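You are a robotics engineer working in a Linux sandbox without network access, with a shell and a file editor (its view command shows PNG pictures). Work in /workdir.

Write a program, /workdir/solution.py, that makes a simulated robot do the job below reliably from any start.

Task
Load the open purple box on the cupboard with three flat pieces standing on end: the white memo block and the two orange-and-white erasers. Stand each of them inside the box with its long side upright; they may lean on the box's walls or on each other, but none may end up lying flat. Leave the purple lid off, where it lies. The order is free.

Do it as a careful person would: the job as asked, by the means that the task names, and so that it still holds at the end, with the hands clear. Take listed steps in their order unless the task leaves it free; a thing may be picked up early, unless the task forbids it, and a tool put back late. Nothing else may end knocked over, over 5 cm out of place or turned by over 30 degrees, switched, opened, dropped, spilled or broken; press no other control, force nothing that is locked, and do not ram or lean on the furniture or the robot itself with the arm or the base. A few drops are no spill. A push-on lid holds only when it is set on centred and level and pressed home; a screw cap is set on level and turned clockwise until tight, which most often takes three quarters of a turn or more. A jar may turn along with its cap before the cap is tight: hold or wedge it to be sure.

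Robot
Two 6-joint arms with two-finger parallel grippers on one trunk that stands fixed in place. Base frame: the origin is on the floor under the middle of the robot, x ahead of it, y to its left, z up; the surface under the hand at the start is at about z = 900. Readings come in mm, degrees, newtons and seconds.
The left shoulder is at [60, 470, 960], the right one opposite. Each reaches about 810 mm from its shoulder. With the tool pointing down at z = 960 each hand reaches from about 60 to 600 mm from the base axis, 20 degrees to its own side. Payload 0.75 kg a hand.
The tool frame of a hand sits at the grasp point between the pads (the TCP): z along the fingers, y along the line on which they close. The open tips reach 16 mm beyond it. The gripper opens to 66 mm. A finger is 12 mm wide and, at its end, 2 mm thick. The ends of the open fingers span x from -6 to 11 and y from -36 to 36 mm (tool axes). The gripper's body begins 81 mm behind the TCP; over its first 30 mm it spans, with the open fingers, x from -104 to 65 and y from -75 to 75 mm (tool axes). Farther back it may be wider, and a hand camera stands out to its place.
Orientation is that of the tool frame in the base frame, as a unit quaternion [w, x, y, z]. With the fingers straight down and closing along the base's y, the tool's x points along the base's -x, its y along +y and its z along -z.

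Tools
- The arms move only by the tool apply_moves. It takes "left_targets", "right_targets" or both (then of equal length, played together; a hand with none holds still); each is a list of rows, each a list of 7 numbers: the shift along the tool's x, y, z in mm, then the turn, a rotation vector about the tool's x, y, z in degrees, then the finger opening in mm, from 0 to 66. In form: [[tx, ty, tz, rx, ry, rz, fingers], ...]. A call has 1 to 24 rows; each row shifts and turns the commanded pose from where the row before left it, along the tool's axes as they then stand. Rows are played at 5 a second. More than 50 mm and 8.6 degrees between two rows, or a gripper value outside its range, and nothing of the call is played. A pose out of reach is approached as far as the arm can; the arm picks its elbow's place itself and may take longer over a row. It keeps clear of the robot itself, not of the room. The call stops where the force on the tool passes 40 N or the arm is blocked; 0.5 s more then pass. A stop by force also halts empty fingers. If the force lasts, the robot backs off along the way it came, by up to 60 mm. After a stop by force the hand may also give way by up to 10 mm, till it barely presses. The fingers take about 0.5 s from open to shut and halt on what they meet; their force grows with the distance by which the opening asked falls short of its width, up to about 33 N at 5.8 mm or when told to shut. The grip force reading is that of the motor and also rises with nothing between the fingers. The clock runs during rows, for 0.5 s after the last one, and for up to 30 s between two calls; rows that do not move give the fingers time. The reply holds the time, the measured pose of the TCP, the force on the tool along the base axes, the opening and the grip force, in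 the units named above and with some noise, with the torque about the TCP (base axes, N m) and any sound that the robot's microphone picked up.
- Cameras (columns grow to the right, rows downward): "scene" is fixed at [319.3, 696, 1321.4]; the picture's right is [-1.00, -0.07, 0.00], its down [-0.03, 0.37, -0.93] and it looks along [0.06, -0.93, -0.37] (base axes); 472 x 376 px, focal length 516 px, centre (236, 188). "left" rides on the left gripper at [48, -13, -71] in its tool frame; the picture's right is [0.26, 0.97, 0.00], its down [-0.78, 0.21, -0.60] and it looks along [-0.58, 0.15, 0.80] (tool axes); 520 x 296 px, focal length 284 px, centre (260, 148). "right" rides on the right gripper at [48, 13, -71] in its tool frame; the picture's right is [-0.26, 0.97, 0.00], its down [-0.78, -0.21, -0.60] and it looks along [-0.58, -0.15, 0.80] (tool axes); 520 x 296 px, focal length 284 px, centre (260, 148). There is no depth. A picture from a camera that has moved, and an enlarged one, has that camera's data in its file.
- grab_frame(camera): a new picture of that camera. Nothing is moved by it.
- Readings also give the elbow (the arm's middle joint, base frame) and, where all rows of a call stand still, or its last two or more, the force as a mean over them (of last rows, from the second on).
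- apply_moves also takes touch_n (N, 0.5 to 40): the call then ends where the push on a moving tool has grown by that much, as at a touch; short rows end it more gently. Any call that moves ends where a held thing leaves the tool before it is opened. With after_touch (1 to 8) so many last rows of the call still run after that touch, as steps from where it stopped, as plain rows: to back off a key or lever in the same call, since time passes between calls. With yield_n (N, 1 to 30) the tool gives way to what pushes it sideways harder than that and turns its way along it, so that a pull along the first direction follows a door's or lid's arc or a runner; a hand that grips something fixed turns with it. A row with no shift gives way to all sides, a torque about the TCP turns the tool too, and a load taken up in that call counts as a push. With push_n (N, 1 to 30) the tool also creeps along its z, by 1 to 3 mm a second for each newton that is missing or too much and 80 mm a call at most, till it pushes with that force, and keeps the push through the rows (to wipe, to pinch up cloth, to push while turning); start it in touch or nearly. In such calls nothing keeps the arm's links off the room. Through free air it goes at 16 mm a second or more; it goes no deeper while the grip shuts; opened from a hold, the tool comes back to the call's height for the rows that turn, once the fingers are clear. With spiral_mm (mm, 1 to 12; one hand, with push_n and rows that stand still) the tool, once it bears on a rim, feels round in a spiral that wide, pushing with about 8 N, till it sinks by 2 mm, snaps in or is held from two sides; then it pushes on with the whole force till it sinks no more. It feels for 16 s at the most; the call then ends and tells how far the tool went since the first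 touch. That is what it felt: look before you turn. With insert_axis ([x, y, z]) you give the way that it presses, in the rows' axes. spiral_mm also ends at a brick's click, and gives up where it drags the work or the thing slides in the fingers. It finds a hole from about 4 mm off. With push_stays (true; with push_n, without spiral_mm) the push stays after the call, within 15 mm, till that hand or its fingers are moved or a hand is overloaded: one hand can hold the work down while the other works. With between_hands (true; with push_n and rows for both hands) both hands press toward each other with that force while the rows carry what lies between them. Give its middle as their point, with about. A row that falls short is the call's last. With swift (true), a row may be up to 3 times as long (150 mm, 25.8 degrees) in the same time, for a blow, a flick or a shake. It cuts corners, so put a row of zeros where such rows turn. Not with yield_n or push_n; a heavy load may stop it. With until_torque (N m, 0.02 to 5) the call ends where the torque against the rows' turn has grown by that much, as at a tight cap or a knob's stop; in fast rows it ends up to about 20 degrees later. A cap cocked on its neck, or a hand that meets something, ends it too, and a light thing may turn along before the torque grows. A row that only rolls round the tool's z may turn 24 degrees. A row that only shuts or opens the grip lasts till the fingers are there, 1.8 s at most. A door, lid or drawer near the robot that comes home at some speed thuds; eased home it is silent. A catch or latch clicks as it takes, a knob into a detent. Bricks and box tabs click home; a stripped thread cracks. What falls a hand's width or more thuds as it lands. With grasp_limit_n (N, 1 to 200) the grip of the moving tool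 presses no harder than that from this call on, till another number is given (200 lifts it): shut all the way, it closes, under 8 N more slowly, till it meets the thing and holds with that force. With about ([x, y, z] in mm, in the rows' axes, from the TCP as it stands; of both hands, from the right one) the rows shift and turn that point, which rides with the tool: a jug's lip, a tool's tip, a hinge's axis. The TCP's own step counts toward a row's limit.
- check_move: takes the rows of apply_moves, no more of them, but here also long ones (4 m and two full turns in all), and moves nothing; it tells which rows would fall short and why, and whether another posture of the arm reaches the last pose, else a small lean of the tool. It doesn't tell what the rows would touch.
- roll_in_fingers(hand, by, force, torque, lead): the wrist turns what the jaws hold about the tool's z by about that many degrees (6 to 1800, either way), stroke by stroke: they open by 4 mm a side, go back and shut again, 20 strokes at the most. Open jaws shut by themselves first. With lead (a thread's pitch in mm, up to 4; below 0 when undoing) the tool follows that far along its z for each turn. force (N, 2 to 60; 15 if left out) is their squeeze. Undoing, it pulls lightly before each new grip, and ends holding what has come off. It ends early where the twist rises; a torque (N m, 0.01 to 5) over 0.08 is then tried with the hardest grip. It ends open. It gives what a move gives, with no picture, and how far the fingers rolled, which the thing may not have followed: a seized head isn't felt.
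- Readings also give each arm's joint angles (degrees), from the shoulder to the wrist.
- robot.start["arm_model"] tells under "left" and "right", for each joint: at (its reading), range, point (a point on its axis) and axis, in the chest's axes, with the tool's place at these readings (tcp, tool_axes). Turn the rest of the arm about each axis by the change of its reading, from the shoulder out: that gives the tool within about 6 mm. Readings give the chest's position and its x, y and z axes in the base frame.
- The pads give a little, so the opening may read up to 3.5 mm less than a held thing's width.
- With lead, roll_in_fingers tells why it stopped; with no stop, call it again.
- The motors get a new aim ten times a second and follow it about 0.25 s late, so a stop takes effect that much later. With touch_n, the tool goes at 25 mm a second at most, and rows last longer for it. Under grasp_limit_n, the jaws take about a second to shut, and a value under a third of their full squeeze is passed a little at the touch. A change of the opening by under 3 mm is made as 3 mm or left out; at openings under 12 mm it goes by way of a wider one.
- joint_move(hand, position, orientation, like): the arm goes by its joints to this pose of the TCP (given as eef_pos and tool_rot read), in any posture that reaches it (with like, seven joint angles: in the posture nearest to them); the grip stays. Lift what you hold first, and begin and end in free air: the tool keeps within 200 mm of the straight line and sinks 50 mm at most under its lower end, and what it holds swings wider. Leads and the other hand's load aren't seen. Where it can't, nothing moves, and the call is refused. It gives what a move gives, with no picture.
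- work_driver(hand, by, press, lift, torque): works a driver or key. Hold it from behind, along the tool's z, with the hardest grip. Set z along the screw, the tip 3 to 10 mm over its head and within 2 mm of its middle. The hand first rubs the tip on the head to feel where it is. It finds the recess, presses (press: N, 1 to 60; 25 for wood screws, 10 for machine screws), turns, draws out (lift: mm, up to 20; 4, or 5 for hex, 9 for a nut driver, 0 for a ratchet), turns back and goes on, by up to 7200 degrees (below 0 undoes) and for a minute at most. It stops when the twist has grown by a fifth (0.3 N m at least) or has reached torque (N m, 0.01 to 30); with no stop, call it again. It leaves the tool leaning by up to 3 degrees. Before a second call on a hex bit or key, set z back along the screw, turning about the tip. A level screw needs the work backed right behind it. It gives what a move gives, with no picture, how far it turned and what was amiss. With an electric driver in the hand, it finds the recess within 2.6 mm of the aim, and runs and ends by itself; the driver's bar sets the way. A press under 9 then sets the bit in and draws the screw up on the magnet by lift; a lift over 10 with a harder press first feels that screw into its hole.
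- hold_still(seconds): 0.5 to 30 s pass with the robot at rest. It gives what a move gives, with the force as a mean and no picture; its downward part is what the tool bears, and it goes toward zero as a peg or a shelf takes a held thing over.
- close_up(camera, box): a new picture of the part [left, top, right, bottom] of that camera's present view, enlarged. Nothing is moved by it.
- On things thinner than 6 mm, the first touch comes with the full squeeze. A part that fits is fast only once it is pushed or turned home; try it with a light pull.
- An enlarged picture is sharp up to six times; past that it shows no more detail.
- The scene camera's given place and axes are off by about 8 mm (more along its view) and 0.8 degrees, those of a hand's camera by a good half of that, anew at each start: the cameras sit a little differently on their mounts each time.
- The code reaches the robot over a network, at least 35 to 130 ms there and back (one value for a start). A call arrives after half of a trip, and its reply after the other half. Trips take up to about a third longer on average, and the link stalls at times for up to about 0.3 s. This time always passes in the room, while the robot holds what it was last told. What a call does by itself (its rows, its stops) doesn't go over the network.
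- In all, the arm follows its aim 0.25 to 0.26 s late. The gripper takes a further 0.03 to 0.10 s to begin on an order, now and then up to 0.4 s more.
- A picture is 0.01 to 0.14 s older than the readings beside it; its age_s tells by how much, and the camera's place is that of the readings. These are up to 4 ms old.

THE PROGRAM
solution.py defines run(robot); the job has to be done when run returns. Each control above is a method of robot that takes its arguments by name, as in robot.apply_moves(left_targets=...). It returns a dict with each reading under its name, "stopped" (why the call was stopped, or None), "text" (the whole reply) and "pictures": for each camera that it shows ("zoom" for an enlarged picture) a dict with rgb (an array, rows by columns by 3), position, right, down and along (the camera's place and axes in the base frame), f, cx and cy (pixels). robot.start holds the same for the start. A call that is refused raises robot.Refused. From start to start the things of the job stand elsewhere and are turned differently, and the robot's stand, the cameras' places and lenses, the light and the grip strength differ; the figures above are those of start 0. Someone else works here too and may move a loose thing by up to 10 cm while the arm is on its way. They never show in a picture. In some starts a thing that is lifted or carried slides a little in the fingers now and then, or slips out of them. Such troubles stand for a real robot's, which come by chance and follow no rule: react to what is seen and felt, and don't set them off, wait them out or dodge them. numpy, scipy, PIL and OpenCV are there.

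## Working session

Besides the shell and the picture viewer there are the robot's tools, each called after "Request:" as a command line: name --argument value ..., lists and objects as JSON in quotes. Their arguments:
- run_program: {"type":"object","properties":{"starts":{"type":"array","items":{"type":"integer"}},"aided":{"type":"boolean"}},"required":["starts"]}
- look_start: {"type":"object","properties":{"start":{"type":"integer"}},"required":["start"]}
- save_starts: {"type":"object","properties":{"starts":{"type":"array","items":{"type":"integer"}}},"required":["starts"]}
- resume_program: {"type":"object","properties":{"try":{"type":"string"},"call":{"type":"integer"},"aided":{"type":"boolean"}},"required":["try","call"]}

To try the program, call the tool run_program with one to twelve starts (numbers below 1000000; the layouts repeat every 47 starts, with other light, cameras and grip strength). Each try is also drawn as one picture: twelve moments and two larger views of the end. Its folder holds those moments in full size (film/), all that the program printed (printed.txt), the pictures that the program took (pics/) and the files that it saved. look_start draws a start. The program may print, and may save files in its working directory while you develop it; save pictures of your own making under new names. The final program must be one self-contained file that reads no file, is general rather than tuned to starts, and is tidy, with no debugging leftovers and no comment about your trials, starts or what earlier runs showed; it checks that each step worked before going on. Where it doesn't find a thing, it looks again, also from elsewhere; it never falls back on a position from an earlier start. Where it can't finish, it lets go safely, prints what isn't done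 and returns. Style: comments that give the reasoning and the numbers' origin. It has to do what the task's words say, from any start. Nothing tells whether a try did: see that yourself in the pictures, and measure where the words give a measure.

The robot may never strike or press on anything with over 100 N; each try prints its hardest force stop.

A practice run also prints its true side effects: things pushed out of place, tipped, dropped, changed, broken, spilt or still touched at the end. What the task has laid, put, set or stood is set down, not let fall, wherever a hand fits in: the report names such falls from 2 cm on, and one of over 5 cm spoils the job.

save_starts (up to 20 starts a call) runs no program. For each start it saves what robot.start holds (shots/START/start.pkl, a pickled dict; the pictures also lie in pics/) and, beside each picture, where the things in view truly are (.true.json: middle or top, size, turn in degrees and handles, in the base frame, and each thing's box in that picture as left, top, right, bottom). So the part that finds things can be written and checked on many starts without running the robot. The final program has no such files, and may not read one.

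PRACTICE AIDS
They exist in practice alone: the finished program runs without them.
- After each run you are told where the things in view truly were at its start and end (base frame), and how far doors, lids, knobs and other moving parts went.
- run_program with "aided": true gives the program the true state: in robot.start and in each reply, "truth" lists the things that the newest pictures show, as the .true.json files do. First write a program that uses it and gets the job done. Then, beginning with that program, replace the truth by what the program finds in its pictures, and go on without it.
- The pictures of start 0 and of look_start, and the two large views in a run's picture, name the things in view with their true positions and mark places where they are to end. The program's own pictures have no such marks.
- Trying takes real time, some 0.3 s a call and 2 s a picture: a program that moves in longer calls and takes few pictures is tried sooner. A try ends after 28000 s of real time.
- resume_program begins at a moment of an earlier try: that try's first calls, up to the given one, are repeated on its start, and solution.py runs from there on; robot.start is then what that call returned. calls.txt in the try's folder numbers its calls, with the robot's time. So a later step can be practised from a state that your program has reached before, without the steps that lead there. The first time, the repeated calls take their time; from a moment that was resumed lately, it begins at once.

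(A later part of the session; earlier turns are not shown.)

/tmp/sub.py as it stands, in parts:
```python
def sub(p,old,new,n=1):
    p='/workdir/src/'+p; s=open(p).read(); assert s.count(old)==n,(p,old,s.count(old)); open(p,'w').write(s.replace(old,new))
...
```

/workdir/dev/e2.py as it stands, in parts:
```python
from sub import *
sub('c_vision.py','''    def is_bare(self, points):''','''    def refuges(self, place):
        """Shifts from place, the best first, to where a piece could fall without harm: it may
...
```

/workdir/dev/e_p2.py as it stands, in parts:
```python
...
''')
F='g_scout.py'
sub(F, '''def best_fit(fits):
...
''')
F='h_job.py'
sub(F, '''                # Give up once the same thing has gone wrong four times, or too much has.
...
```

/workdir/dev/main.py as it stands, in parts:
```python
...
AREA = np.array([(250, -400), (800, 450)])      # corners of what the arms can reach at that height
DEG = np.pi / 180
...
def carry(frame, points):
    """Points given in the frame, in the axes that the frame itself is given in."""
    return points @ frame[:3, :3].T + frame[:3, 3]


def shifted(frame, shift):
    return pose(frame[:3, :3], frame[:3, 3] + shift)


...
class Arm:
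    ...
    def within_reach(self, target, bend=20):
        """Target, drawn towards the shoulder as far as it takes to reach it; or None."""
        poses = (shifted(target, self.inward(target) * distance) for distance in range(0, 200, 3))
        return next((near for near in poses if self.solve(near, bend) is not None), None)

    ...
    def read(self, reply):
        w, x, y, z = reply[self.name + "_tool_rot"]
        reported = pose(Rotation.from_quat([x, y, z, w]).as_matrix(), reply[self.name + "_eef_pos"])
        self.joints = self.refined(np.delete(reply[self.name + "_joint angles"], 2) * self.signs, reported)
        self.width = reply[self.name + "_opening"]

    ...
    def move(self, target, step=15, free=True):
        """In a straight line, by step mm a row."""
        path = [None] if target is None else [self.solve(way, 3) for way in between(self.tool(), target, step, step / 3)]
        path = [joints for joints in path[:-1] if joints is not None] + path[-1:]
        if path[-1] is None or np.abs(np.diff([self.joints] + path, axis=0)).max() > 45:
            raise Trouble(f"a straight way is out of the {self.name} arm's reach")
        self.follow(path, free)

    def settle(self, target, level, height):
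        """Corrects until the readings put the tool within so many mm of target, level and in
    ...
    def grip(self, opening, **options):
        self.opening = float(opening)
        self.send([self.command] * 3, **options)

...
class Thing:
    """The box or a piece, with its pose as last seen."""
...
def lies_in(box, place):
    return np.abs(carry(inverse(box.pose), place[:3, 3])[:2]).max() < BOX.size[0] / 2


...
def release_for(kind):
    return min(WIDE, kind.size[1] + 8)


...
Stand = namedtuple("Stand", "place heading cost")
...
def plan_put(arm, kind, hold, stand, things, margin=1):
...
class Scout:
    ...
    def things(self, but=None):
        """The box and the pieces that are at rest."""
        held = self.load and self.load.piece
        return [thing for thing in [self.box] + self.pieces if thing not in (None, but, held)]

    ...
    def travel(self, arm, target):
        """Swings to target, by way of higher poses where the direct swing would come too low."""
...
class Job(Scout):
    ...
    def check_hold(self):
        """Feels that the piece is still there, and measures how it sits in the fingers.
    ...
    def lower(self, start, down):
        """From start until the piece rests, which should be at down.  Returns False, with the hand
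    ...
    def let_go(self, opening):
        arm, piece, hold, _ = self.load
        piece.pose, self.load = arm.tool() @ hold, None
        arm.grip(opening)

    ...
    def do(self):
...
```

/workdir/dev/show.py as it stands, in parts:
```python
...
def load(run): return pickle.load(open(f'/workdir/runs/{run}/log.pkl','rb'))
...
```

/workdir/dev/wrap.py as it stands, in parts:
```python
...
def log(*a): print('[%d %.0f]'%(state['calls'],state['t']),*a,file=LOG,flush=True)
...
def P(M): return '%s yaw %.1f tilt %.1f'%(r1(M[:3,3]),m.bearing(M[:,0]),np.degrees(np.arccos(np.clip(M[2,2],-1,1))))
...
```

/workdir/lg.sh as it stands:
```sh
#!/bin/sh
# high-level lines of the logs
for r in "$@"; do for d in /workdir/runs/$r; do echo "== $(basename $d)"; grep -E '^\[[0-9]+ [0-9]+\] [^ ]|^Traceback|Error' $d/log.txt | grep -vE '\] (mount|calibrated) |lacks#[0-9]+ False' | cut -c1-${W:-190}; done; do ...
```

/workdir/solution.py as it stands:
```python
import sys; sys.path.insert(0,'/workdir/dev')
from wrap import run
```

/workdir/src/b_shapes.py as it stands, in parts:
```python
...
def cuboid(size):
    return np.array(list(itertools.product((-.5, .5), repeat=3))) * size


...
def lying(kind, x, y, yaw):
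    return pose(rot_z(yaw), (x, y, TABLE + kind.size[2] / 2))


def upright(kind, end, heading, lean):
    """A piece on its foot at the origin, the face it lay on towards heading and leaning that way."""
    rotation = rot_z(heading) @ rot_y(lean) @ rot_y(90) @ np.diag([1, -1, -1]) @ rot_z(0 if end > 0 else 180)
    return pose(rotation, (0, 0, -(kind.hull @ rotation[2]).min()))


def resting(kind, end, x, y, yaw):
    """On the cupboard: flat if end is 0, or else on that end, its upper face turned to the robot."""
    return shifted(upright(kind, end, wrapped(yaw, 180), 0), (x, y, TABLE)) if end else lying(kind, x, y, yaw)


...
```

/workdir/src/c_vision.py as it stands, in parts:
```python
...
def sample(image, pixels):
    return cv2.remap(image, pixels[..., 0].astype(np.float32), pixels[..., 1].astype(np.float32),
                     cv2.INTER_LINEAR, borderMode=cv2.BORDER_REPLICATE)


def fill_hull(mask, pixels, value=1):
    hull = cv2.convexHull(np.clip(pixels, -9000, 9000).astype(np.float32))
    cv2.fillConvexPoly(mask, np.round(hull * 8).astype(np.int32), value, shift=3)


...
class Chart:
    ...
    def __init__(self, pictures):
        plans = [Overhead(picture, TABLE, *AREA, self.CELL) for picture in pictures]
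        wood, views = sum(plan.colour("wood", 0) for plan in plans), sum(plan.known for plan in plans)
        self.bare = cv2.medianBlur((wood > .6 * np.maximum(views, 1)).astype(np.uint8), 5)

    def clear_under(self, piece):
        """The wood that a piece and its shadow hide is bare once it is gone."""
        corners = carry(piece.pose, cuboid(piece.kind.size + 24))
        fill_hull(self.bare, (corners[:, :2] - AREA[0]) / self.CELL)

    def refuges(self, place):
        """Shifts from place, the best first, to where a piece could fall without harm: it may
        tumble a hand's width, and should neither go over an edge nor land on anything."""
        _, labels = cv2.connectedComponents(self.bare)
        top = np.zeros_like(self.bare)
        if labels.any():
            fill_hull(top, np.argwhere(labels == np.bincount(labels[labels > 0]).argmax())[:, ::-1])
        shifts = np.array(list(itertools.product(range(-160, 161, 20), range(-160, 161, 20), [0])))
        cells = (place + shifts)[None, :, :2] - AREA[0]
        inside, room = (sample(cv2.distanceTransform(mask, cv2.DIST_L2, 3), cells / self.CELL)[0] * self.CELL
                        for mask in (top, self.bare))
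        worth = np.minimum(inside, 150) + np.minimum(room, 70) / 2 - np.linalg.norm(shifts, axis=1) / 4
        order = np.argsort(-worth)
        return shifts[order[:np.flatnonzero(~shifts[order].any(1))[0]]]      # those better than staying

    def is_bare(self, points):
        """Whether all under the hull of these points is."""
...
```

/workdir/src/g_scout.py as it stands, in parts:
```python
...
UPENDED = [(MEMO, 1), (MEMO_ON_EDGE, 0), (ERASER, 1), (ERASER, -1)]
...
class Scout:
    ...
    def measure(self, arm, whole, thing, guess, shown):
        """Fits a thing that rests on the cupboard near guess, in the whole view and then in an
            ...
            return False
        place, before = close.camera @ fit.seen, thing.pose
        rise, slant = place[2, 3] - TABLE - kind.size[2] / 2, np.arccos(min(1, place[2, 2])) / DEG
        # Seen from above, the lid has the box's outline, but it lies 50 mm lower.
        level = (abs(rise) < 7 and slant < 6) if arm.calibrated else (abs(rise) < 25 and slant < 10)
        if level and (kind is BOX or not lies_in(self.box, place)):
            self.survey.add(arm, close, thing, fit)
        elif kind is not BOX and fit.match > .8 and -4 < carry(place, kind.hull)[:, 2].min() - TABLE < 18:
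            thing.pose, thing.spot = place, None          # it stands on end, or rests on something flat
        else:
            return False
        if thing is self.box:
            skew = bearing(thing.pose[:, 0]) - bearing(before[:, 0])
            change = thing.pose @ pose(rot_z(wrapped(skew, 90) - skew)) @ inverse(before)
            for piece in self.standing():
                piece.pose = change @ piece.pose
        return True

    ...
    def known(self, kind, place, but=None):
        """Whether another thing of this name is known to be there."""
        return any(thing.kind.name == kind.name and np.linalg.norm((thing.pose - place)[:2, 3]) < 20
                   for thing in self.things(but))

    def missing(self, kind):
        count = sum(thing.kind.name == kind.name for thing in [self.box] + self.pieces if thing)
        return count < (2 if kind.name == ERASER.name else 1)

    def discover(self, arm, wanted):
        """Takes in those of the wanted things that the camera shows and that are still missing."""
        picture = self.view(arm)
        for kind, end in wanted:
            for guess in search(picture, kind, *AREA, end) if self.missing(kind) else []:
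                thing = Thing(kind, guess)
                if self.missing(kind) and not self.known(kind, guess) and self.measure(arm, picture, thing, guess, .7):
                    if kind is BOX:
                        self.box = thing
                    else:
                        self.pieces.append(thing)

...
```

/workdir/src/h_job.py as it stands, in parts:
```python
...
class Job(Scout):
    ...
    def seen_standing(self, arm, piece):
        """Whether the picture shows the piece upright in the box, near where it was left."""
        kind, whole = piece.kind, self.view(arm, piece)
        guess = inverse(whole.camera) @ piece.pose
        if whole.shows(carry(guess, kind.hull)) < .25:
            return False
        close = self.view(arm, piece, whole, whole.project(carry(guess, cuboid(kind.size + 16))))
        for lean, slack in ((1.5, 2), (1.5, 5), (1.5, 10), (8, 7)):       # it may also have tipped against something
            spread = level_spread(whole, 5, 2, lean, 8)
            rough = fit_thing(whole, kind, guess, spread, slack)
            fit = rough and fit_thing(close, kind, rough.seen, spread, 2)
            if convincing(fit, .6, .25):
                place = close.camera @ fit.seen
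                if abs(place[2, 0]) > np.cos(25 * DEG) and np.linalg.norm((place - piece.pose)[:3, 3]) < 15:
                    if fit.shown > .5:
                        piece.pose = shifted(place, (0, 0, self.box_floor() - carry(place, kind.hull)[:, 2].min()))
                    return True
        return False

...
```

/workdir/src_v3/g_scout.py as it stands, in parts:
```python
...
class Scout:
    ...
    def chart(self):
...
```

View /workdir/pics/charts.png

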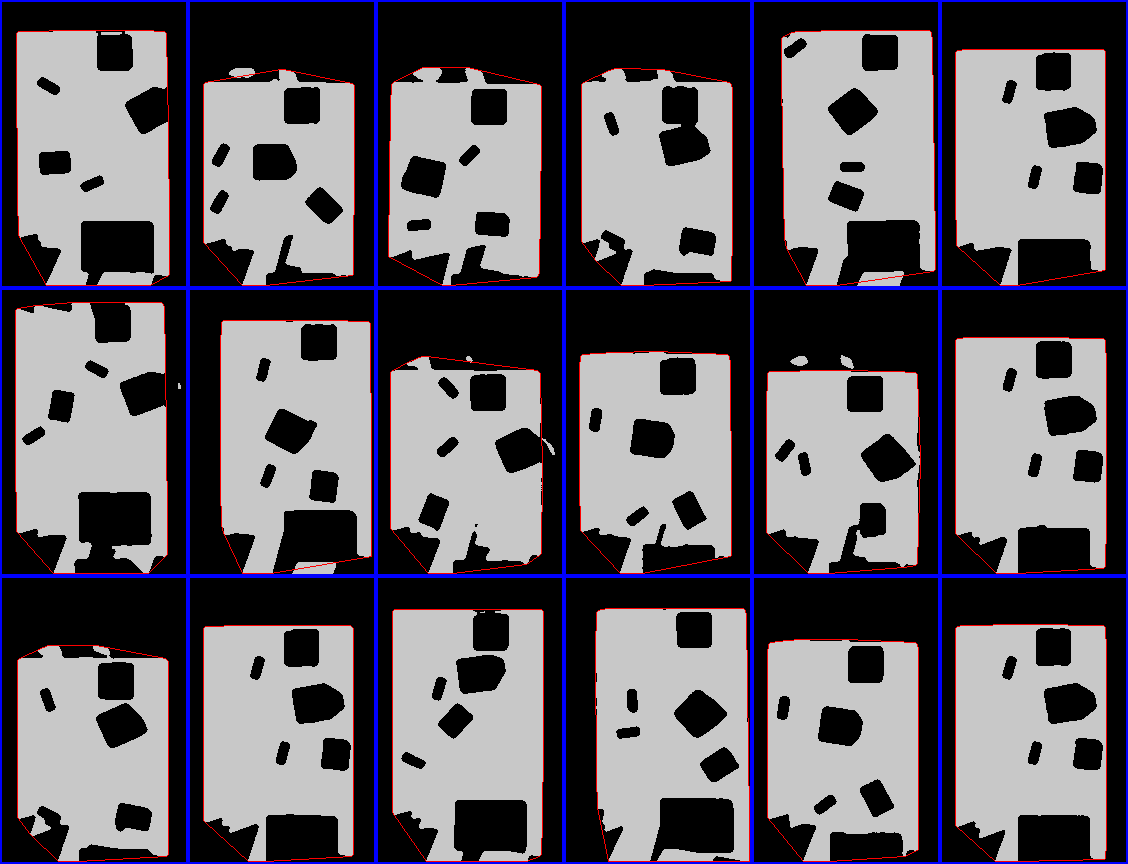

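```bash
cd /workdir/dev; cat sub.py; python3 - <<'E'
from sub import *
sub('c_vision.py','''        self.bare = cv2.medianBlur((wood > .6 * np.maximum(views, 1)).astype(np.uint8), 5)
''','''        self.bare = cv2.medianBlur((wood > .6 * np.maximum(views, 1)).astype(np.uint8), 5)
        # The whole top is the hull of the largest bare patch.
        _, labels = cv2.connectedComponents(self.bare)
        self.top = np.zeros_like(self.bare)
        if labels.any():
            fill_hull(self.top, np.argwhere(labels == np.bincount(labels[labels > 0]).argmax())[:, ::-1])

    def depth_in(self, mask, points):
        """How far points lie inside one of the two maps."""
        cells = (points[None, :, :2] - AREA[0]) / self.CELL
        return sample(cv2.distanceTransform(mask, cv2.DIST_L2, 3), cells)[0] * self.CELL

    def is_on_top(self, place):
        return self.depth_in(self.top, place[None, :3, 3])[0] > 10
''')
sub('c_vision.py','''        _, labels = cv2.connectedComponents(self.bare)
        top = np.zeros_like(self.bare)
        if labels.any():
            fill_hull(top, np.argwhere(labels == np.bincount(labels[labels > 0]).argmax())[:, ::-1])
        shifts = np.array(list(itertools.product(range(-160, 161, 20), range(-160, 161, 20), [0])))
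        cells = (place + shifts)[None, :, :2] - AREA[0]
        inside, room = (sample(cv2.distanceTransform(mask, cv2.DIST_L2, 3), cells / self.CELL)[0] * self.CELL
                        for mask in (top, self.bare))
''','''        shifts = np.array(list(itertools.product(range(-160, 161, 20), range(-160, 161, 20), [0])))
        inside, room = self.depth_in(self.top, place + shifts), self.depth_in(self.bare, place + shifts)
''')
sub('g_scout.py','''                thing = Thing(kind, guess)
                if self.missing(kind) and not self.known(kind, guess) and self.measure(arm, picture, thing, guess, .7):
''','''                # Beyond the cupboard's edge, a patch of grey floor can pass for something tall and white.
                if self.known(kind, guess) or (wanted is UPENDED and not self.chart.is_on_top(guess)):
                    continue
                thing = Thing(kind, guess)
                if self.missing(kind) and self.measure(arm, picture, thing, guess, .7):
''')
sub('g_scout.py','''            thing.pose, thing.spot = place, None          # it stands on end, or rests on something flat
''','''            thing.pose, thing.spot = place, None          # it stands on end, or rests on something flat
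            thing.standing = lies_in(self.box, place) and is_upright(place)
''')
sub('b_shapes.py','''def resting(kind''','''def is_upright(place):
    return abs(place[2, 0]) > np.cos(25 * DEG)


def resting(kind''')
sub('h_job.py','''if abs(place[2, 0]) > np.cos(25 * DEG) and np''','''if is_upright(place) and np''')
E
cd ..; ./build.sh; awk -F'[][ ]' '$2>=680 && $2<=760' runs/040_start168/log.txt | cut -c1-220 | head -60; grep -n "" runs/040_start168/calls.txt | sed -n 700,715p | cut -c1-200
```

```text
def sub(p,old,new,n=1):
    p='/workdir/src/'+p; s=open(p).read(); assert s.count(old)==n,(p,old,s.count(old)); open(p,'w').write(s.replace(old,new))
def cut(p,a,b):
    s=open('/workdir/src/'+p).read(); i=s.index(a); return s[i:s.index(b,i)]
[680 772]   move left [428.9 232.4 929. ] err [ 0.3  0.2 -2.1 -0.  -0.5  0.3] q [ -40.   41.   60.   18.  109. -149.] F [2.3, -3.5, 5.4]
[681 774]   move left [428.9 232.4 920.9] err [ 0.4  0.   1.8 -0.3 -0.5  0.2] q [ -40.   41.   61.   17.  108. -149.] F [9.4, -9.1, 11.9]
[681 774] lowered [  0.4   0.  -17.9  -0.3  -0.5   0.2]
[681 774] let go [413.9 270.6 898.1] yaw 112.0 tilt 13.6 q [ 61. 108.]
[682 775]   grip left 66.0 66.1 0.0
[683 777]   move left [430.6 228.1 960.8] err [-2.4  1.5 -3.6  0.5  0.5  0.1] q [ -41.   41.   55.   18.  115. -147.] F [-14.5, 13.4, -4.3]
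[684 780]   move left [ 387.   264.6 1060. ] err [-1.6  0.   0.7  0.1  0.3 -0.1] q [ -41.   26.   60.   20.  124. -143.] F [16.2, -14.4, 3.2]
[685 781]   grip left 66.0 66.1 0.1
[687 783]   jump left [429.  206.7 987.5] q [ -42.   44.   42.   18.  123. -146.] dq [-0.  -0.2 -0.2 -0.4 -0.6 -0.3]
[689 783]  seen#285 left memo block 0.93/0.78 spot 12 dc 1.8 [412.7 272.7 907.5] yaw 111.5 tilt 0.3 d [-1.2  2.1  0.4]
[690 785]   move left [ 382.2  248.8 1060. ] err [-1.1 -2.2 -2.5  0.2 -0.1  0.1] q [ -43.   27.   58.   18.  123. -146.] F [16.4, -15.6, 3.4]
[690 785] PICK memo block left 1 30 cost 3.7
[692 800]   jump left [439.3 207.2 990.7] q [ -41.   42.   44.   16.  118. -145.] dq [ 0.  -0.1 -0.2 -0.3 -0.8  0.1]
[693 801]   grip left 66.0 66.1 0.0
[695 801]  seen#287 left memo block 0.94/1.00 spot 12 dc 1.2 [412.7 272.4 907.4] yaw 111.5 tilt 0.3 d [-0.  -0.3 -0.1]
[696 804]   move left [426.2 238.  940.2] err [ 1.4 -1.1 -0.4 -0.6 -0.   0.3] q [ -39.   36.   65.   15.  104. -148.] F [18.9, -16.7, -0.4]
[696 804]   settle left [ 1.4 -1.1 -0.4 -0.6 -0.   0.3]
[698 804]  seen#289 left memo block 0.96/1.00 spot 12 dc 1.3 [412.3 272.7 907.3] yaw 111.6 tilt 0.3 d [-0.4  0.4 -0. ]
[699 806]   move left [424.4 242.1 919.9] err [-0.2 -0.3 -0.4 -0.2 -0.2  0.1] q [ -39.   36.   69.   15.  100. -149.] F [2.3, -2.2, 5.0]
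[699 806]   settle left [-0.2 -0.3 -0.4 -0.2 -0.2  0.1]
[701 806]  seen#291 left memo block 0.98/0.88 spot 12 dc 1.4 [412.6 273.1 907.1] yaw 111.6 tilt 0.3 d [ 0.2  0.4 -0.2]
[702 807]   grip left 0 57.1 23.0
[704 807]  hold#293 True 0.99/0.81 [ 0.7 -0.3 -0.   0.1  0.1  0.8] at [412.4 272.4 906.8] yaw 111.1 tilt 0.1 w 57.1 
[705 809]   move left [426.1 238.8 939.9] err [-0.1 -0.6 -0.5 -0.1 -0.3  0. ] q [ -39.   36.   65.   16.  104. -148.] F [-14.3, 13.1, -3.5]
[705 809] hoist [[426.0, 239.0, 1040.0]] 0.0s
[706 812] STOP time_s: 811.7
[706 812]   text stopped in row 8 (left hand): the held thing left the tool; the commanded pose is now the measured one
[706 812] TROUBLE in send the left arm stopped in row 8 (left hand): the held thing left the tool; the commanded pose is now the measured one
[706 812] RECOVER 
[708 814]   move left [ 416.2  245.5 1060. ] err [-2.3  1.2  8.8 -0.6 -0.8  0. ] q [ -40.   31.   48.   19.  124. -141.] F [19.9, -16.9, 6.0]
[709 816]   grip left 66.0 65.8 0.0
[711 821]   jump left [ 451.1  206.8 1152.3] q [-49.  -1.  90.  46.  59. 122.] dq [-0.1  1.   0.6 -0.  -0.1  0.2]
[714 824]   jump left [ 449.    59.8 1166.9] q [-61.  24.  52.  48.  74. 121.] dq [-0.1 -0.2  0.1 -0.  -0.1 -0.1]
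[718 826]   jump left [ 405.2   81.8 1167.1] q [-58.  30.  30.  26. 100. 134.] dq [-0.1  0.7 -1.7  0.1  0.9  0.5]
[722 829]   jump left [ 421.7  206.9 1153.7] q [-45.   5.  70.  21.  83. 140.] dq [-0.2  1.1  0.5  0.1 -0.1  0.4]
[726 833]   jump left [ 272.6  379.4 1158.3] q [-24. -20.  92.   1. 109.  -1.] dq [-0.1  0.8  0.7  0.3 -0.3 -0.3]
[728 836]   jump right [ 450.2 -210.8 1164.4] q [  50.   -2.   88.  -47.   60. -121.] dq [-0.1  0.1 -0.2  0.2  0.3  0.1]
[731 838]   jump right [ 450.6  -61.5 1164.4] q [  62.   25.   51.  -50.   75. -120.] dq [-0.1 -0.1  0.3  0.   0.   0.1]
[734 841]   jump right [ 403.5  -85.3 1164.6] q [  58.   28.   33.  -28.   99. -132.] dq [ 0.1 -0.1  0.2 -0.1 -0.1  0.3]
[738 843]   jump right [ 418.4 -211.1 1165.4] q [  46.    4.   69.  -23.   84. -138.] dq [ 0.  -0.2  0.1  0.1  0.3  0. ]
[741 847]   jump right [ 268.3 -380.9 1165.7] q [ 24. -21.  91.  -2. 110.   2.] dq [-0.1 -0.5  0.2  0.1 -0.  -0.4]
[743 850]   jump left [ 470.7   15.1 1166.4] q [-63.  38.  33.  54.  75. 124.] dq [-0.1  0.1 -0.5 -0.2  0.2  0.6]
[746 853]   jump left [ 481.3  135.6 1151.1] q [-54.  12.  77.  55.  59. 115.] dq [-0.1  1.2  0.3 -0.3 -0.   0.1]
[749 855]   jump left [ 451.6  277.3 1153.5] q [-38.  -7.  91.  29.  61. 140.] dq [-0.1  1.   0.6 -0.1 -0.1  0.4]
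[752 858]   jump left [ 382.4  277.5 1159.9] q [-39.  -7.  83.  16.  85. 145.] dq [-0.2  0.8 -0.   0.2 -0.1  0.3]
[755 860]   jump left [ 379.5  139.5 1166.6] q [-53.  17.  49.  17. 100. 134.] dq [-0.2 -0.1 -0.2  0.2 -0.  -0.4]
[758 862]   jump left [ 339.    76.3 1166.9] q [-62.  27.  32.  19. 108. 129.] dq [ 0.  -0.4  0.4 -0.1 -0.6 -0.2]
700:700 805.7 s grab_frame
701:701 805.8 s close_up
702:702 807.4 s apply_moves
703:703 807.4 s grab_frame
704:704 807.5 s close_up
705:705 808.9 s apply_moves
706:706 811.7 s apply_moves
707:707 813.2 s hold_still
708:708 814.5 s apply_moves
709:709 816.1 s apply_moves
710:710 820.2 s joint_move
711:711 821.0 s apply_moves
712:712 821.0 s grab_frame
713:713 822.9 s joint_move
714:714 823.6 s apply_moves
715:715 823.7 s grab_frame
```

```bash
cd /workdir; cat > dev/probe_upend.py <<'E'
"stands a piece on end on the cupboard and forgets it, to practise finding and taking it again"
import sys; sys.path.insert(0,'/workdir/dev')
import wrap, main as m, numpy as np, itertools
g=np.random.default_rng()
class J(m.Job):
    todo={'eraser','memo block'}
    def put(j):
        arm,piece,hold,pick=j.load; kind=piece.kind
        if kind.name in j.todo:
            j.todo.discard(kind.name)
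            for i in range(3000):
                x,y,h=g.uniform(400,620),g.uniform(-200,300),g.uniform(-70,70)
                place=m.shifted(m.upright(kind,pick.end,h,0),(x,y,m.TABLE))
                if not j.chart.is_bare(m.carry(m.lying(kind,x,y,0),m.cuboid([110,110,10]))): continue
                plan=m.plan_put(arm,kind,hold,m.Stand(place,h,0),j.things())
                if plan and plan.cost<2: break
            else: return super().put()
            j.travel(arm,plan.ready); j.check_hold()
            plan=m.plan_put(arm,kind,j.load.hold,plan.stand,j.things(),0) or plan
            arm.move(plan.entry,8); arm.settle(plan.entry,3,6)
            j.lower(plan.entry,plan.down); j.let_go(m.release_for(kind))
            arm.move(arm.within_reach(plan.off,4),4); arm.move(plan.entry,10); arm.move(plan.ready,20); arm.grip(m.WIDE)
            wrap.log('UPENDED',wrap.P(piece.pose)); j.pieces.remove(piece); return
        return super().put()
def run(robot): wrap.run(robot,lambda r:J(r).do())
E
cp dev/probe_upend.py solution.py; cat dev/mode.txt
```

```text
(no output)
```

Request:
run_program --starts '[141,147,158,165]' --aided true

```text
start 141: the program ran to its end; ended at 1039 s after 851 calls; force stops 0; side effects: none; picture: runs/041_start141/film.png
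truly, at the start (base frame, mm): memo block middle [479.0, 24.0, 907.0], turned 42.0 degrees; eraser middle [353.0, 144.0, 906.0], turned 24.0 degrees; eraser middle [429.0, -72.0, 906.0], turned 106.0 degrees; slot box middle [540.0, -116.0, 929.0], turned 82.0 degrees; slotted lid middle [580.0, -240.0, 904.0], turned 0.0 degrees; notebook middle [580.0, 330.0, 906.0], turned 90.0 degrees
truly, at the end (base frame, mm): memo block middle [542.0, -100.0, 945.0], turned -8.0 degrees; slot box top [540.0, -115.0, 904.0], turned 82.0 degrees; eraser middle [561.0, -80.0, 935.0], turned -94.0 degrees; eraser middle [524.0, -77.0, 935.0], turned 86.0 degrees; book middle [543.0, 476.0, 1017.0], turned -90.0 degrees; notebook middle [580.0, 330.0, 906.0], turned 90.0 degrees; slotted lid middle [580.0, -240.0, 904.0], turned 0.0 degrees
truly, parts that move: right cupboard door slides from 0 (shut) to 335 (open) mm: 0 at the start, 0 to 0 on the way, 0 at the end
Trouble: the right arm stopped in row 1 (right hand): the held thing left the tool; the commanded pose is now the measured one.
Trouble: the right arm stopped in row 6 (right hand): the held thing left the tool; the commanded pose is now the measured one.
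All three pieces were stood in the box.
done t 1038.9 calls 850

start 147: the program ran to its end; ended at 828 s after 718 calls; force stops 0; side effects: none; picture: runs/041_start147/film.png
truly, at the start (base frame, mm): memo block middle [613.0, 254.0, 907.0], turned 153.0 degrees; eraser middle [461.0, 275.0, 906.0], turned -37.0 degrees; eraser middle [338.0, -12.0, 906.0], turned 99.0 degrees; slot box middle [499.0, 42.0, 929.0], turned 9.0 degrees; notebook middle [580.0, 430.0, 906.0], turned 90.0 degrees; slotted lid middle [580.0, -140.0, 904.0], turned 0.0 degrees; book middle [543.0, 576.0, 1017.0], turned -90.0 degrees; book middle [543.0, 613.0, 1017.0], turned -90.0 degrees
truly, at the end (base frame, mm): memo block middle [503.0, 17.0, 945.0], turned -171.0 degrees; slot box top [500.0, 42.0, 904.0], turned 9.0 degrees; eraser middle [514.0, 5.0, 935.0], turned 130.0 degrees; eraser middle [532.0, 62.0, 935.0], turned -50.0 degrees; book middle [543.0, 576.0, 1017.0], turned -90.0 degrees; book middle [543.0, 613.0, 1017.0], turned -90.0 degrees; notebook middle [580.0, 430.0, 906.0], turned 90.0 degrees; book middle [543.0, 650.0, 1017.0], turned -90.0 degrees
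truly, parts that move: right cupboard door slides from 0 (shut) to 335 (open) mm: 0 at the start, 0 to 0 on the way, 0 at the end
Trouble: the eraser is no longer where it was.
All three pieces were stood in the box. The last look did not show one eraser.
done t 827.9 calls 718

start 158: the program ran to its end; ended at 453 s after 410 calls; force stops 3, the hardest at 40 N; side effects: none; picture: runs/041_start158/film.png
truly, at the start (base frame, mm): memo block middle [407.0, 183.0, 907.0], turned -78.0 degrees; slot box top [617.0, -23.0, 904.0], turned 148.0 degrees; eraser middle [506.0, 168.0, 906.0], turned 45.0 degrees; eraser middle [398.0, -224.0, 906.0], turned 94.0 degrees; slotted lid middle [580.0, -190.0, 904.0], turned 0.0 degrees; slot box middle [617.0, -23.0, 929.0], turned 148.0 degrees; notebook middle [580.0, 380.0, 906.0], turned 90.0 degrees
truly, at the end (base frame, mm): memo block middle [639.0, -45.0, 945.0], turned 42.0 degrees; eraser middle [622.0, -7.0, 935.0], turned 3.0 degrees; eraser middle [632.0, 8.0, 935.0], turned -177.0 degrees; glue stick middle [380.0, 600.0, 948.0], turned 0.0 degrees; book middle [543.0, 526.0, 1017.0], turned -90.0 degrees; book middle [543.0, 563.0, 1017.0], turned -90.0 degrees; book middle [543.0, 600.0, 1017.0], turned -90.0 degrees; notebook middle [580.0, 380.0, 906.0], turned 90.0 degrees
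All three pieces were stood in the box.
done t 453.0 calls 410

start 165: the program ran to its end; ended at 750 s after 670 calls; force stops 0; side effects: none; picture: runs/041_start165/film.png
truly, at the start (base frame, mm): memo block middle [679.0, 124.0, 907.0], turned -174.0 degrees; slot box top [612.0, -25.0, 904.0], turned -10.0 degrees; eraser middle [526.0, 123.0, 906.0], turned -76.0 degrees; eraser middle [451.0, -133.0, 906.0], turned -74.0 degrees; slotted lid middle [580.0, -190.0, 904.0], turned 0.0 degrees; slot box middle [612.0, -25.0, 929.0], turned -10.0 degrees; notebook middle [580.0, 380.0, 906.0], turned 90.0 degrees
truly, at the end (base frame, mm): memo block middle [608.0, -33.0, 945.0], turned -24.0 degrees; slot box top [612.0, -25.0, 904.0], turned -10.0 degrees; eraser middle [644.0, -24.0, 935.0], turned -145.0 degrees; eraser middle [609.0, 6.0, 935.0], turned 35.0 degrees; glue stick middle [380.0, 600.0, 948.0], turned 0.0 degrees; book middle [543.0, 526.0, 1017.0], turned -90.0 degrees; book middle [543.0, 563.0, 1017.0], turned -90.0 degrees; book middle [543.0, 600.0, 1017.0], turned -90.0 degrees; notebook middle [580.0, 380.0, 906.0], turned 90.0 degrees; slotted lid middle [580.0, -190.0, 904.0], turned 0.0 degrees
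All three pieces were stood in the box.
done t 749.6 calls 670
```

```bash
cd /workdir; W=170 ./lg.sh '041_*' | grep -vE 'hoist|lowered|let go' | head -150
```

```text
== 041_start141
[78 85] LOOK FAILED #29 box
[84 93] LOOK FAILED #31 box
[148 157] PICK eraser right 1 40 cost 1.2
[166 189] STOP time_s: 188.7
[166 189] TROUBLE in send the right arm stopped in row 1 (right hand): the held thing left the tool; the commanded pose is now the measured one
[166 189] RECOVER m[479,24,907] t0; e[348,142,906] t0; e[429,-72,906] t0;
[193 224] PICK eraser right 1 40 cost 0.9
[217 264] hold#83 True 0.73/0.68 [-2.6 -0.5  3.9  0.2 -1.2 -0.1] at [ 427.8   82.2 1022.7] yaw 23.7 tilt 0.4 w 20.9 m[479,24,907] t0; e[424,78,1023] t0; e[429,-72,906] t0
[221 274] hold#85 True 0.99/0.83 [ 1.6 -0.  -0.5  0.7  2.1  0.8] at [ 360.4  119.  1019.4] yaw 77.9 tilt 92.0 w 20.9 m[479,24,907] t0; e[358,118,1020] t92; e[429,-72,906]
[233 294] UPENDED [412.  173.5 931.1] yaw 68.6 tilt 90.6
[373 465] PICK eraser right 1 35 cost 0.3
[387 484] hold#141 True 0.89/0.64 [ 2.3  0.6 -2.1 -1.   1.1 -0.5] at [411.2 174.3 933.5] yaw 28.6 tilt 91.2 w 20.9 m[479,24,907] t0; e[409,173,931] t90; e[429,-72,906] t0
[393 491] hold#143 True 0.99/0.83 [-3.4 -0.8  4.1  1.5 -1.6  0.8] at [ 446.5  126.8 1045.1] yaw -164.2 tilt 89.2 w 20.9 m[479,24,907] t0; e[444,124,1045] t89; e[429,-72,9
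[399 506] hold#146 True 0.96/0.87 [-0.5 -0.2  3.2 -0.7  4.5  0.2] at [ 554.9 -153.7 1020.6] yaw 38.5 tilt 90.8 w 20.9 m[479,24,907] t0; e[552,-157,1019] t91; e[429,-72,90
[406 511] LOOK FAILED #151 box
[422 529] PUT done m[479,24,907] t0; e[561,-81,935] t90; e[429,-72,906] t0;
[448 563] PICK eraser left -1 25 cost 0.0
[468 593] LAY [411.3 -54.3 919.8]
[484 614] PICK eraser right -1 35 cost 0.6
[504 649] STOP time_s: 648.8
[504 649] TROUBLE in send the right arm stopped in row 6 (right hand): the held thing left the tool; the commanded pose is now the measured one
[504 649] RECOVER m[479,24,907] t0; e[561,-81,935] t90; e[417,-71,906] t0;
[511 658] PICK eraser right -1 35 cost 0.6
[546 706] LOOK FAILED #206 box
[562 724] PUT done m[479,24,907] t0; e[561,-81,935] t90; e[523,-78,935] t90;
[588 757] PICK memo block left -1 20 cost 0.0
[614 789] LAY [429.6  20.  919.6]
[631 812] PICK memo block right -1 35 cost -0.8
[657 845] hold#245 True 1.00/0.80 [ 1.5  0.2  1.8 -0.1  3.9 -0.2] at [ 359.2 -165.1 1030.6] yaw 113.9 tilt 93.7 w 56.9 m[356,-167,1032] t93; e[561,-81,935] t90; e[523,-78
[671 869] UPENDED [ 414.1 -183.6  940.1] yaw 141.4 tilt 90.4
[768 958] PICK memo block right 1 35 cost -0.8
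[795 995] hold#297 True 1.00/0.82 [-3.8 -0.2  4.4  0.1  1.1 -0.1] at [ 622.5 -214.5 1026. ] yaw -113.4 tilt 88.8 w 56.9 m[619,-218,1024] t89; e[561,-81,935] t90; e[523,-7
[818 1018] PUT done m[542,-100,945] t90; e[561,-80,935] t90; e[524,-77,935] t90;
[823 1022] standing#310 False eras 0.86/0.94 [564.6 -75.6 935.2] lean 1
[824 1022] fallen#311 False 0.86/0.94 [564.6 -75.6 935.2] yaw -39.7 tilt 89.3
[825 1022] standing#312 False eras 0.86/0.94 [526.8 -74.6 934.7] lean 1
[826 1022] fallen#313 False 0.86/0.94 [526.8 -74.6 934.7] yaw -163.4 tilt 90.5
[828 1022] standing#315 False memo None [545.  -94.5 945.7] lean 2
[829 1022] fallen#316 False None [545.  -94.5 945.7] yaw 48.5 tilt 91.7
[835 1026] standing#320 False eras None [564.3 -76.9 935.5] lean 1
[836 1026] fallen#321 False None [564.3 -76.9 935.5] yaw -20.0 tilt 89.8
[846 1033] inspected, unseen []
== 041_start147
[95 98] LOOK FAILED #37 eraser
[137 139] PICK eraser left 1 35 cost 0.2
[144 162] LOOK FAILED #56 eraser
[144 162] TROUBLE in pick the eraser is no longer where it was
[144 162] RECOVER m[613,254,907] t0; e[389,289,906] t0; e[338,-12,906] t0;
[150 169] PICK eraser left -1 35 cost 0.2
[186 232] UPENDED [400.9 160.8 931.1] yaw 140.5 tilt 90.8
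[301 365] PICK eraser left 1 35 cost 0.2
[323 395] hold#119 True 0.94/0.68 [-1.5  0.4  2.2 -0.7 -0.5 -0.5] at [ 443.5  189.6 1021.8] yaw -27.1 tilt 0.8 w 20.9 m[613,254,907] t0; e[442,189,1023] t0; e[402,158,931
[336 408] LOOK FAILED #127 box
[353 428] PUT done m[613,254,907] t0; e[514,5,935] t90; e[402,158,931] t90;
[353 428] PICK eraser left -1 40 cost 0.4
[388 466] LOOK FAILED #150 box
[404 485] PUT done m[613,254,907] t0; e[514,5,935] t90; e[532,63,935] t90;
[430 509] DRAW [614.4 256.1 907.1] yaw 63.3 tilt 0.0 -> [574.5 259.1] open 57
[446 540] drawn [579.6 259.9 906.8] yaw 63.0 tilt 0.1
[446 540] PICK memo block left 1 35 cost -0.7
[480 591] UPENDED [469.6 200.8 940.1] yaw -20.3 tilt 90.6
[563 666] PICK memo block left 1 35 cost -1.3
[615 725] PUT done m[503,17,945] t90; e[514,5,935] t90; e[532,62,935] t90;
[620 729] standing#236 False eras 0.86/0.82 [515.6   7.8 934.7] lean 1
[621 729] fallen#237 False 0.86/0.82 [515.6   7.8 934.7] yaw -34.8 tilt 90.6
[630 736] standing#244 False eras 0.77/0.93 [515.4   8.  935. ] lean 1
[631 736] fallen#245 False 0.77/0.93 [515.4   8.  935. ] yaw -56.5 tilt 90.6
[636 741] standing#248 False eras 0.80/0.85 [515.4   8.  934.9] lean 1
[637 741] fallen#249 False 0.80/0.85 [515.4   8.  934.9] yaw -42.8 tilt 90.6
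[642 747] standing#252 False eras 0.84/0.75 [515.3   7.9 935.2] lean 1
[643 747] fallen#253 False 0.84/0.75 [515.3   7.9 935.2] yaw -64.8 tilt 90.7
[648 754] standing#256 False eras 0.72/0.89 [515.2   7.8 935.1] lean 1
[649 754] fallen#257 False 0.72/0.89 [515.2   7.8 935.1] yaw -52.1 tilt 90.8
[656 762] standing#260 False eras 0.65/0.83 [515.1   7.4 935.6] lean 1
[657 762] fallen#261 False 0.65/0.83 [515.1   7.4 935.6] yaw -36.2 tilt 90.6
[662 765] standing#264 False eras 0.56/1.00 [514.8   7.2 935. ] lean 1
[663 765] fallen#265 False 0.56/1.00 [514.8   7.2 935. ] yaw -37.7 tilt 90.5
[671 774] standing#269 False eras None [514.6   7.1 934.7] lean 1
[672 774] fallen#270 False None [514.6   7.1 934.7] yaw 2.9 tilt 90.1
[680 783] standing#274 False eras None [514.2   7.  935.3] lean 1
[681 783] fallen#275 False None [514.2   7.  935.3] yaw -63.9 tilt 90.9
[687 789] standing#279 False eras None [514.3   7.2 935. ] lean 1
[688 789] fallen#280 False None [514.3   7.2 935. ] yaw -57.0 tilt 90.5
[714 821] inspected, unseen ['eraser']
== 041_start158
[126 123] PICK eraser right 1 30 cost 2.2
[140 148] hold#57 True 0.91/0.65 [-1.9 -0.7  2.2  1.1 -0.3  0.9] at [ 403.8 -220.1  904.6] yaw 92.4 tilt 1.3 w 20.9 m[407,183,907] t0; e[506,168,906] t0; e[398,-224,906] 
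[158 176] LOOK FAILED #67 box
[176 197] PUT done m[407,183,907] t0; e[506,168,906] t0; e[632,8,935] t90;
[202 229] PICK eraser left -1 10 cost 0.0
[226 258] LAY [444.2  96.8 918.8]
[243 286] PICK eraser right -1 35 cost 2.8
[293 343] PUT done m[407,183,907] t0; e[622,-6,935] t90; e[632,8,935] t90;
[293 343] PICK memo block left 1 25 cost 2.4
[333 394] STOP time_s: 394.0
[333 394] TROUBLE in send the left arm stopped in row 4 (left hand): the force on the tool passed its limit at 40 N (the readings are from after the stop); the commanded 
[334 395] STOP time_s: 395.1
[334 395] TROUBLE in send the left arm stopped in row 3 (left hand): the force on the tool passed its limit at 40 N (the readings are from after the stop); the commanded 
[337 398] inched left [ -1.    0.8 -10.3   0.5   1.1   0.2]
[338 400] STOP time_s: 399.8
[338 400] TROUBLE in send the left arm stopped in row 4 (left hand): the force on the tool passed its limit at 40 N (the readings are from after the stop); the commanded 
[345 407] inched left [  0.7   0.1 -14.9   0.7   0.8   0.2]
[357 420] PUT done m[639,-45,945] t90; e[622,-7,935] t90; e[632,8,935] t90;
[363 422] standing#144 False eras None [637.    9.1 934.9] lean 1
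[364 422] fallen#145 False None [637.    9.1 934.9] yaw -33.2 tilt 90.1
[366 422] standing#147 False eras None [626.2  -5.6 934.5] lean 0
[367 422] fallen#148 False None [626.2  -5.6 934.5] yaw -145.0 tilt 90.2
[375 429] standing#154 False eras 0.49/0.58 [636.7   9.3 935.1] lean 1
[376 429] fallen#155 False 0.49/0.58 [636.7   9.3 935.1] yaw -49.2 tilt 89.8
[384 432] standing#161 False eras None [636.5   9.2 934.7] lean 1
[385 432] fallen#162 False None [636.5   9.2 934.7] yaw -46.3 tilt 89.8
[391 437] standing#166 False eras None [636.7   8.6 935.3] lean 1
[392 437] fallen#167 False None [636.7   8.6 935.3] yaw -37.5 tilt 90.0
[399 445] standing#170 False eras 0.91/0.92 [637.1   8.3 935.5] lean 1
[400 445] fallen#171 False 0.91/0.92 [637.1   8.3 935.5] yaw -53.3 tilt 89.7
[406 448] inspected, unseen []
== 041_start165
[76 85] LOOK FAILED #27 eraser
[122 127] PICK eraser right -1 35 cost 2.5
[161 190] UPENDED [407.6 109.7 931. ] yaw 173.4 tilt 90.5
[245 282] PICK eraser right -1 35 cost 2.5
[295 347] PUT done m[679,124,907] t0; e[526,123,906] t0; e[609,6,935] t90;
[295 347] PICK eraser left 1 30 cost 5.6
[325 383] hold#123 True 0.93/0.68 [ 0.6  0.4  1.3 -0.8  2.8 -0.2] at [ 582.2   17.4 1024.7] yaw -152.4 tilt 89.4 w 20.9 m[679,124,907] t0; e[584,15,1025] t90; e[609,6,935
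[349 405] PUT done m[679,124,907] t0; e[644,-24,935] t90; e[609,6,935] t90;
[375 429] DRAW [679.5 127.1 907.1] yaw 96.2 tilt 0.0 -> [660.3 132.7] open 19
[391 460] drawn [654.4 136.5 906.9] yaw 101.1 tilt 0.1
[417 485] PICK memo block left -1 40 cost 2.8
[441 520] hold#163 True 0.97/0.81 [ 1.9  0.1  1.3 -0.4  3.9 -0.3] at [ 587.8  140.7 1021.3] yaw 101.0 tilt 3.7 w 57.0 m[589,139,1021] t4; e[644,-24,935] t90; e[609,6,935]
[441 520] LAY [477.5 110.4 919.5]
[444 523] hold#165 True 0.99/0.81 [ 1.1  0.1  1.3  0.1  2.6 -0. ] at [ 465.    84.5 1024.2] yaw 60.4 tilt 6.1 w 57.0 m[464,83,1024] t6; e[644,-24,935] t90; e[609,6,935] t
[458 541] PICK memo block right 1 30 cost 1.5
[478 566] hold#177 True 1.00/0.80 [ 2.   0.2  3.  -0.1  5.9 -0.5] at [ 453.1   69.6 1021.1] yaw 59.0 tilt 6.4 w 57.0 m[455,68,1022] t7; e[644,-24,935] t90; e[609,6,935] t
[482 572] hold#179 True 1.00/0.81 [ 0.8 -0.1  1.4  0.   2.4 -0.1] at [ 352.3 -177.  1029.4] yaw 29.0 tilt 92.3 w 57.0 m[353,-178,1031] t92; e[644,-24,935] t90; e[609,6,93
[493 591] UPENDED [ 425.7 -155.7  940. ] yaw 16.3 tilt 90.8
[595 681] PICK memo block right 1 30 cost 1.5
[625 717] hold#230 True 0.99/0.82 [ 2.4 -0.2  3.5  0.3  7.5  0.2] at [ 635.9 -188.1 1022.2] yaw 78.6 tilt 94.8 w 57.0 m[637,-190,1020] t95; e[644,-24,935] t90; e[609,6,93
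[648 738] PUT done m[608,-33,945] t90; e[644,-24,935] t90; e[609,6,935] t90;
[653 740] standing#243 False eras 0.63/0.99 [642.4 -22.6 934.3] lean 0
[654 740] fallen#244 False 0.63/0.99 [642.4 -22.6 934.3] yaw -133.7 tilt 90.0
[655 740] standing#245 False eras 0.63/0.99 [606.9   6.1 934.7] lean 1
[656 740] fallen#246 False 0.63/0.99 [606.9   6.1 934.7] yaw -132.1 tilt 91.0
[666 744] inspected, unseen []
```

```bash
cd /workdir; cp -r src src_v6; awk 'length>120{print FILENAME":"FNR": "length": "$0}' src/*.py; python3 -m pyflakes dev/main.py 2>&1 | head; python3 - <<'E'
import ast,re
s=open('/workdir/dev/main.py').read(); t=ast.parse(s)
names=[n.name for n in ast.walk(t) if isinstance(n,(ast.FunctionDef,ast.ClassDef))]+[x.id for n in t.body if isinstance(n,ast.Assign) for x in ast.walk(n.targets[0]) if isinstance(x,ast.Name)]
print([n for n in names if len(re.findall(r'\b'+n+r'\b',s))<2])
E
grep -h "Trouble" runs/03[0-3]_*/printed.txt runs/02[5-9]_*/printed.txt| sed 's/row [0-9]*/row N/' | sort | uniq -c | sort -rn | cut -c1-200
```

```text
src/c_vision.py:143: 122:     logs = np.log(sum(sample(picture.rgb, lines + aside * normals[:, None, ::-1] * [1, -1]) for aside in (-2, 0, 2)) + 24)
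src/c_vision.py:194: 124:             seen = nudged(seen, np.linalg.solve(weight + prior, slope.T @ (trust * miss) - prior @ difference(seen, guess)))
src/d_arm.py:125: 123:         reach = np.linalg.norm(UPPER_ARM) * np.sin((joints[1] + STRAIGHT) * DEG) + FOREARM * np.sin(sum(joints[1:3]) * DEG)
src/d_arm.py:198: 121:         path = [None] if target is None else [self.solve(way, 3) for way in between(self.tool(), target, step, step / 3)]
src/f_plan.py:158: 125:         return Put(arm, stand, ready, entry, down, off, stand.cost + strain(joints) + arm.doubt(down) + max(0, 9 - room) / 2)
src/f_plan.py:306: 125:                 swept = carry(piece.pose, edge_points(cuboid(self.kind.size), 6)) + np.linspace(shift / 4, shift, 8)[:, None]
src/g_scout.py:187: 123:         return any(not self.known(thing.kind, guess, but=thing) and self.measure(arm, whole, thing, guess, max(shown, .35))
src/g_scout.py:265: 125:             views = [(np.linalg.norm((tool - thing.pose)[:3, 3]) - (thing is self.box) * (120 if good else 400), tool, thing)
src/h_job.py:360: 125:         for _, group in itertools.groupby(sorted(waiting, key=lambda piece: piece.kind.name), lambda piece: piece.kind.name):
python3.13: No module named pyflakes
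[]
     15 Trouble: the eraser is no longer where it was.
     12 Trouble: the right arm stopped in row N (right hand): the held thing left the tool; the commanded pose is now the measured one.
      5 Trouble: the memo block does not slide.
      5 Trouble: the left arm stopped in row N (left hand): the held thing left the tool; the commanded pose is now the measured one.
      5 Trouble: the eraser is not quite where it was.
      4 Trouble: a piece is nowhere to be seen.
      2 Trouble: the right arm stopped in row N (right hand): the force on the tool passed its limit at 40 N (the readings are from after the stop); the commanded pose is now the measured one.
      2 Trouble: the left hand has met something.
      1 Trouble: there is no way into the box with the memo block as it is held.
      1 Trouble: there is no way into the box with the eraser as it is held.
      1 Trouble: the memo block can't be taken as planned.
      1 Trouble: the eraser does not sit in the fingers as it was taken.
```

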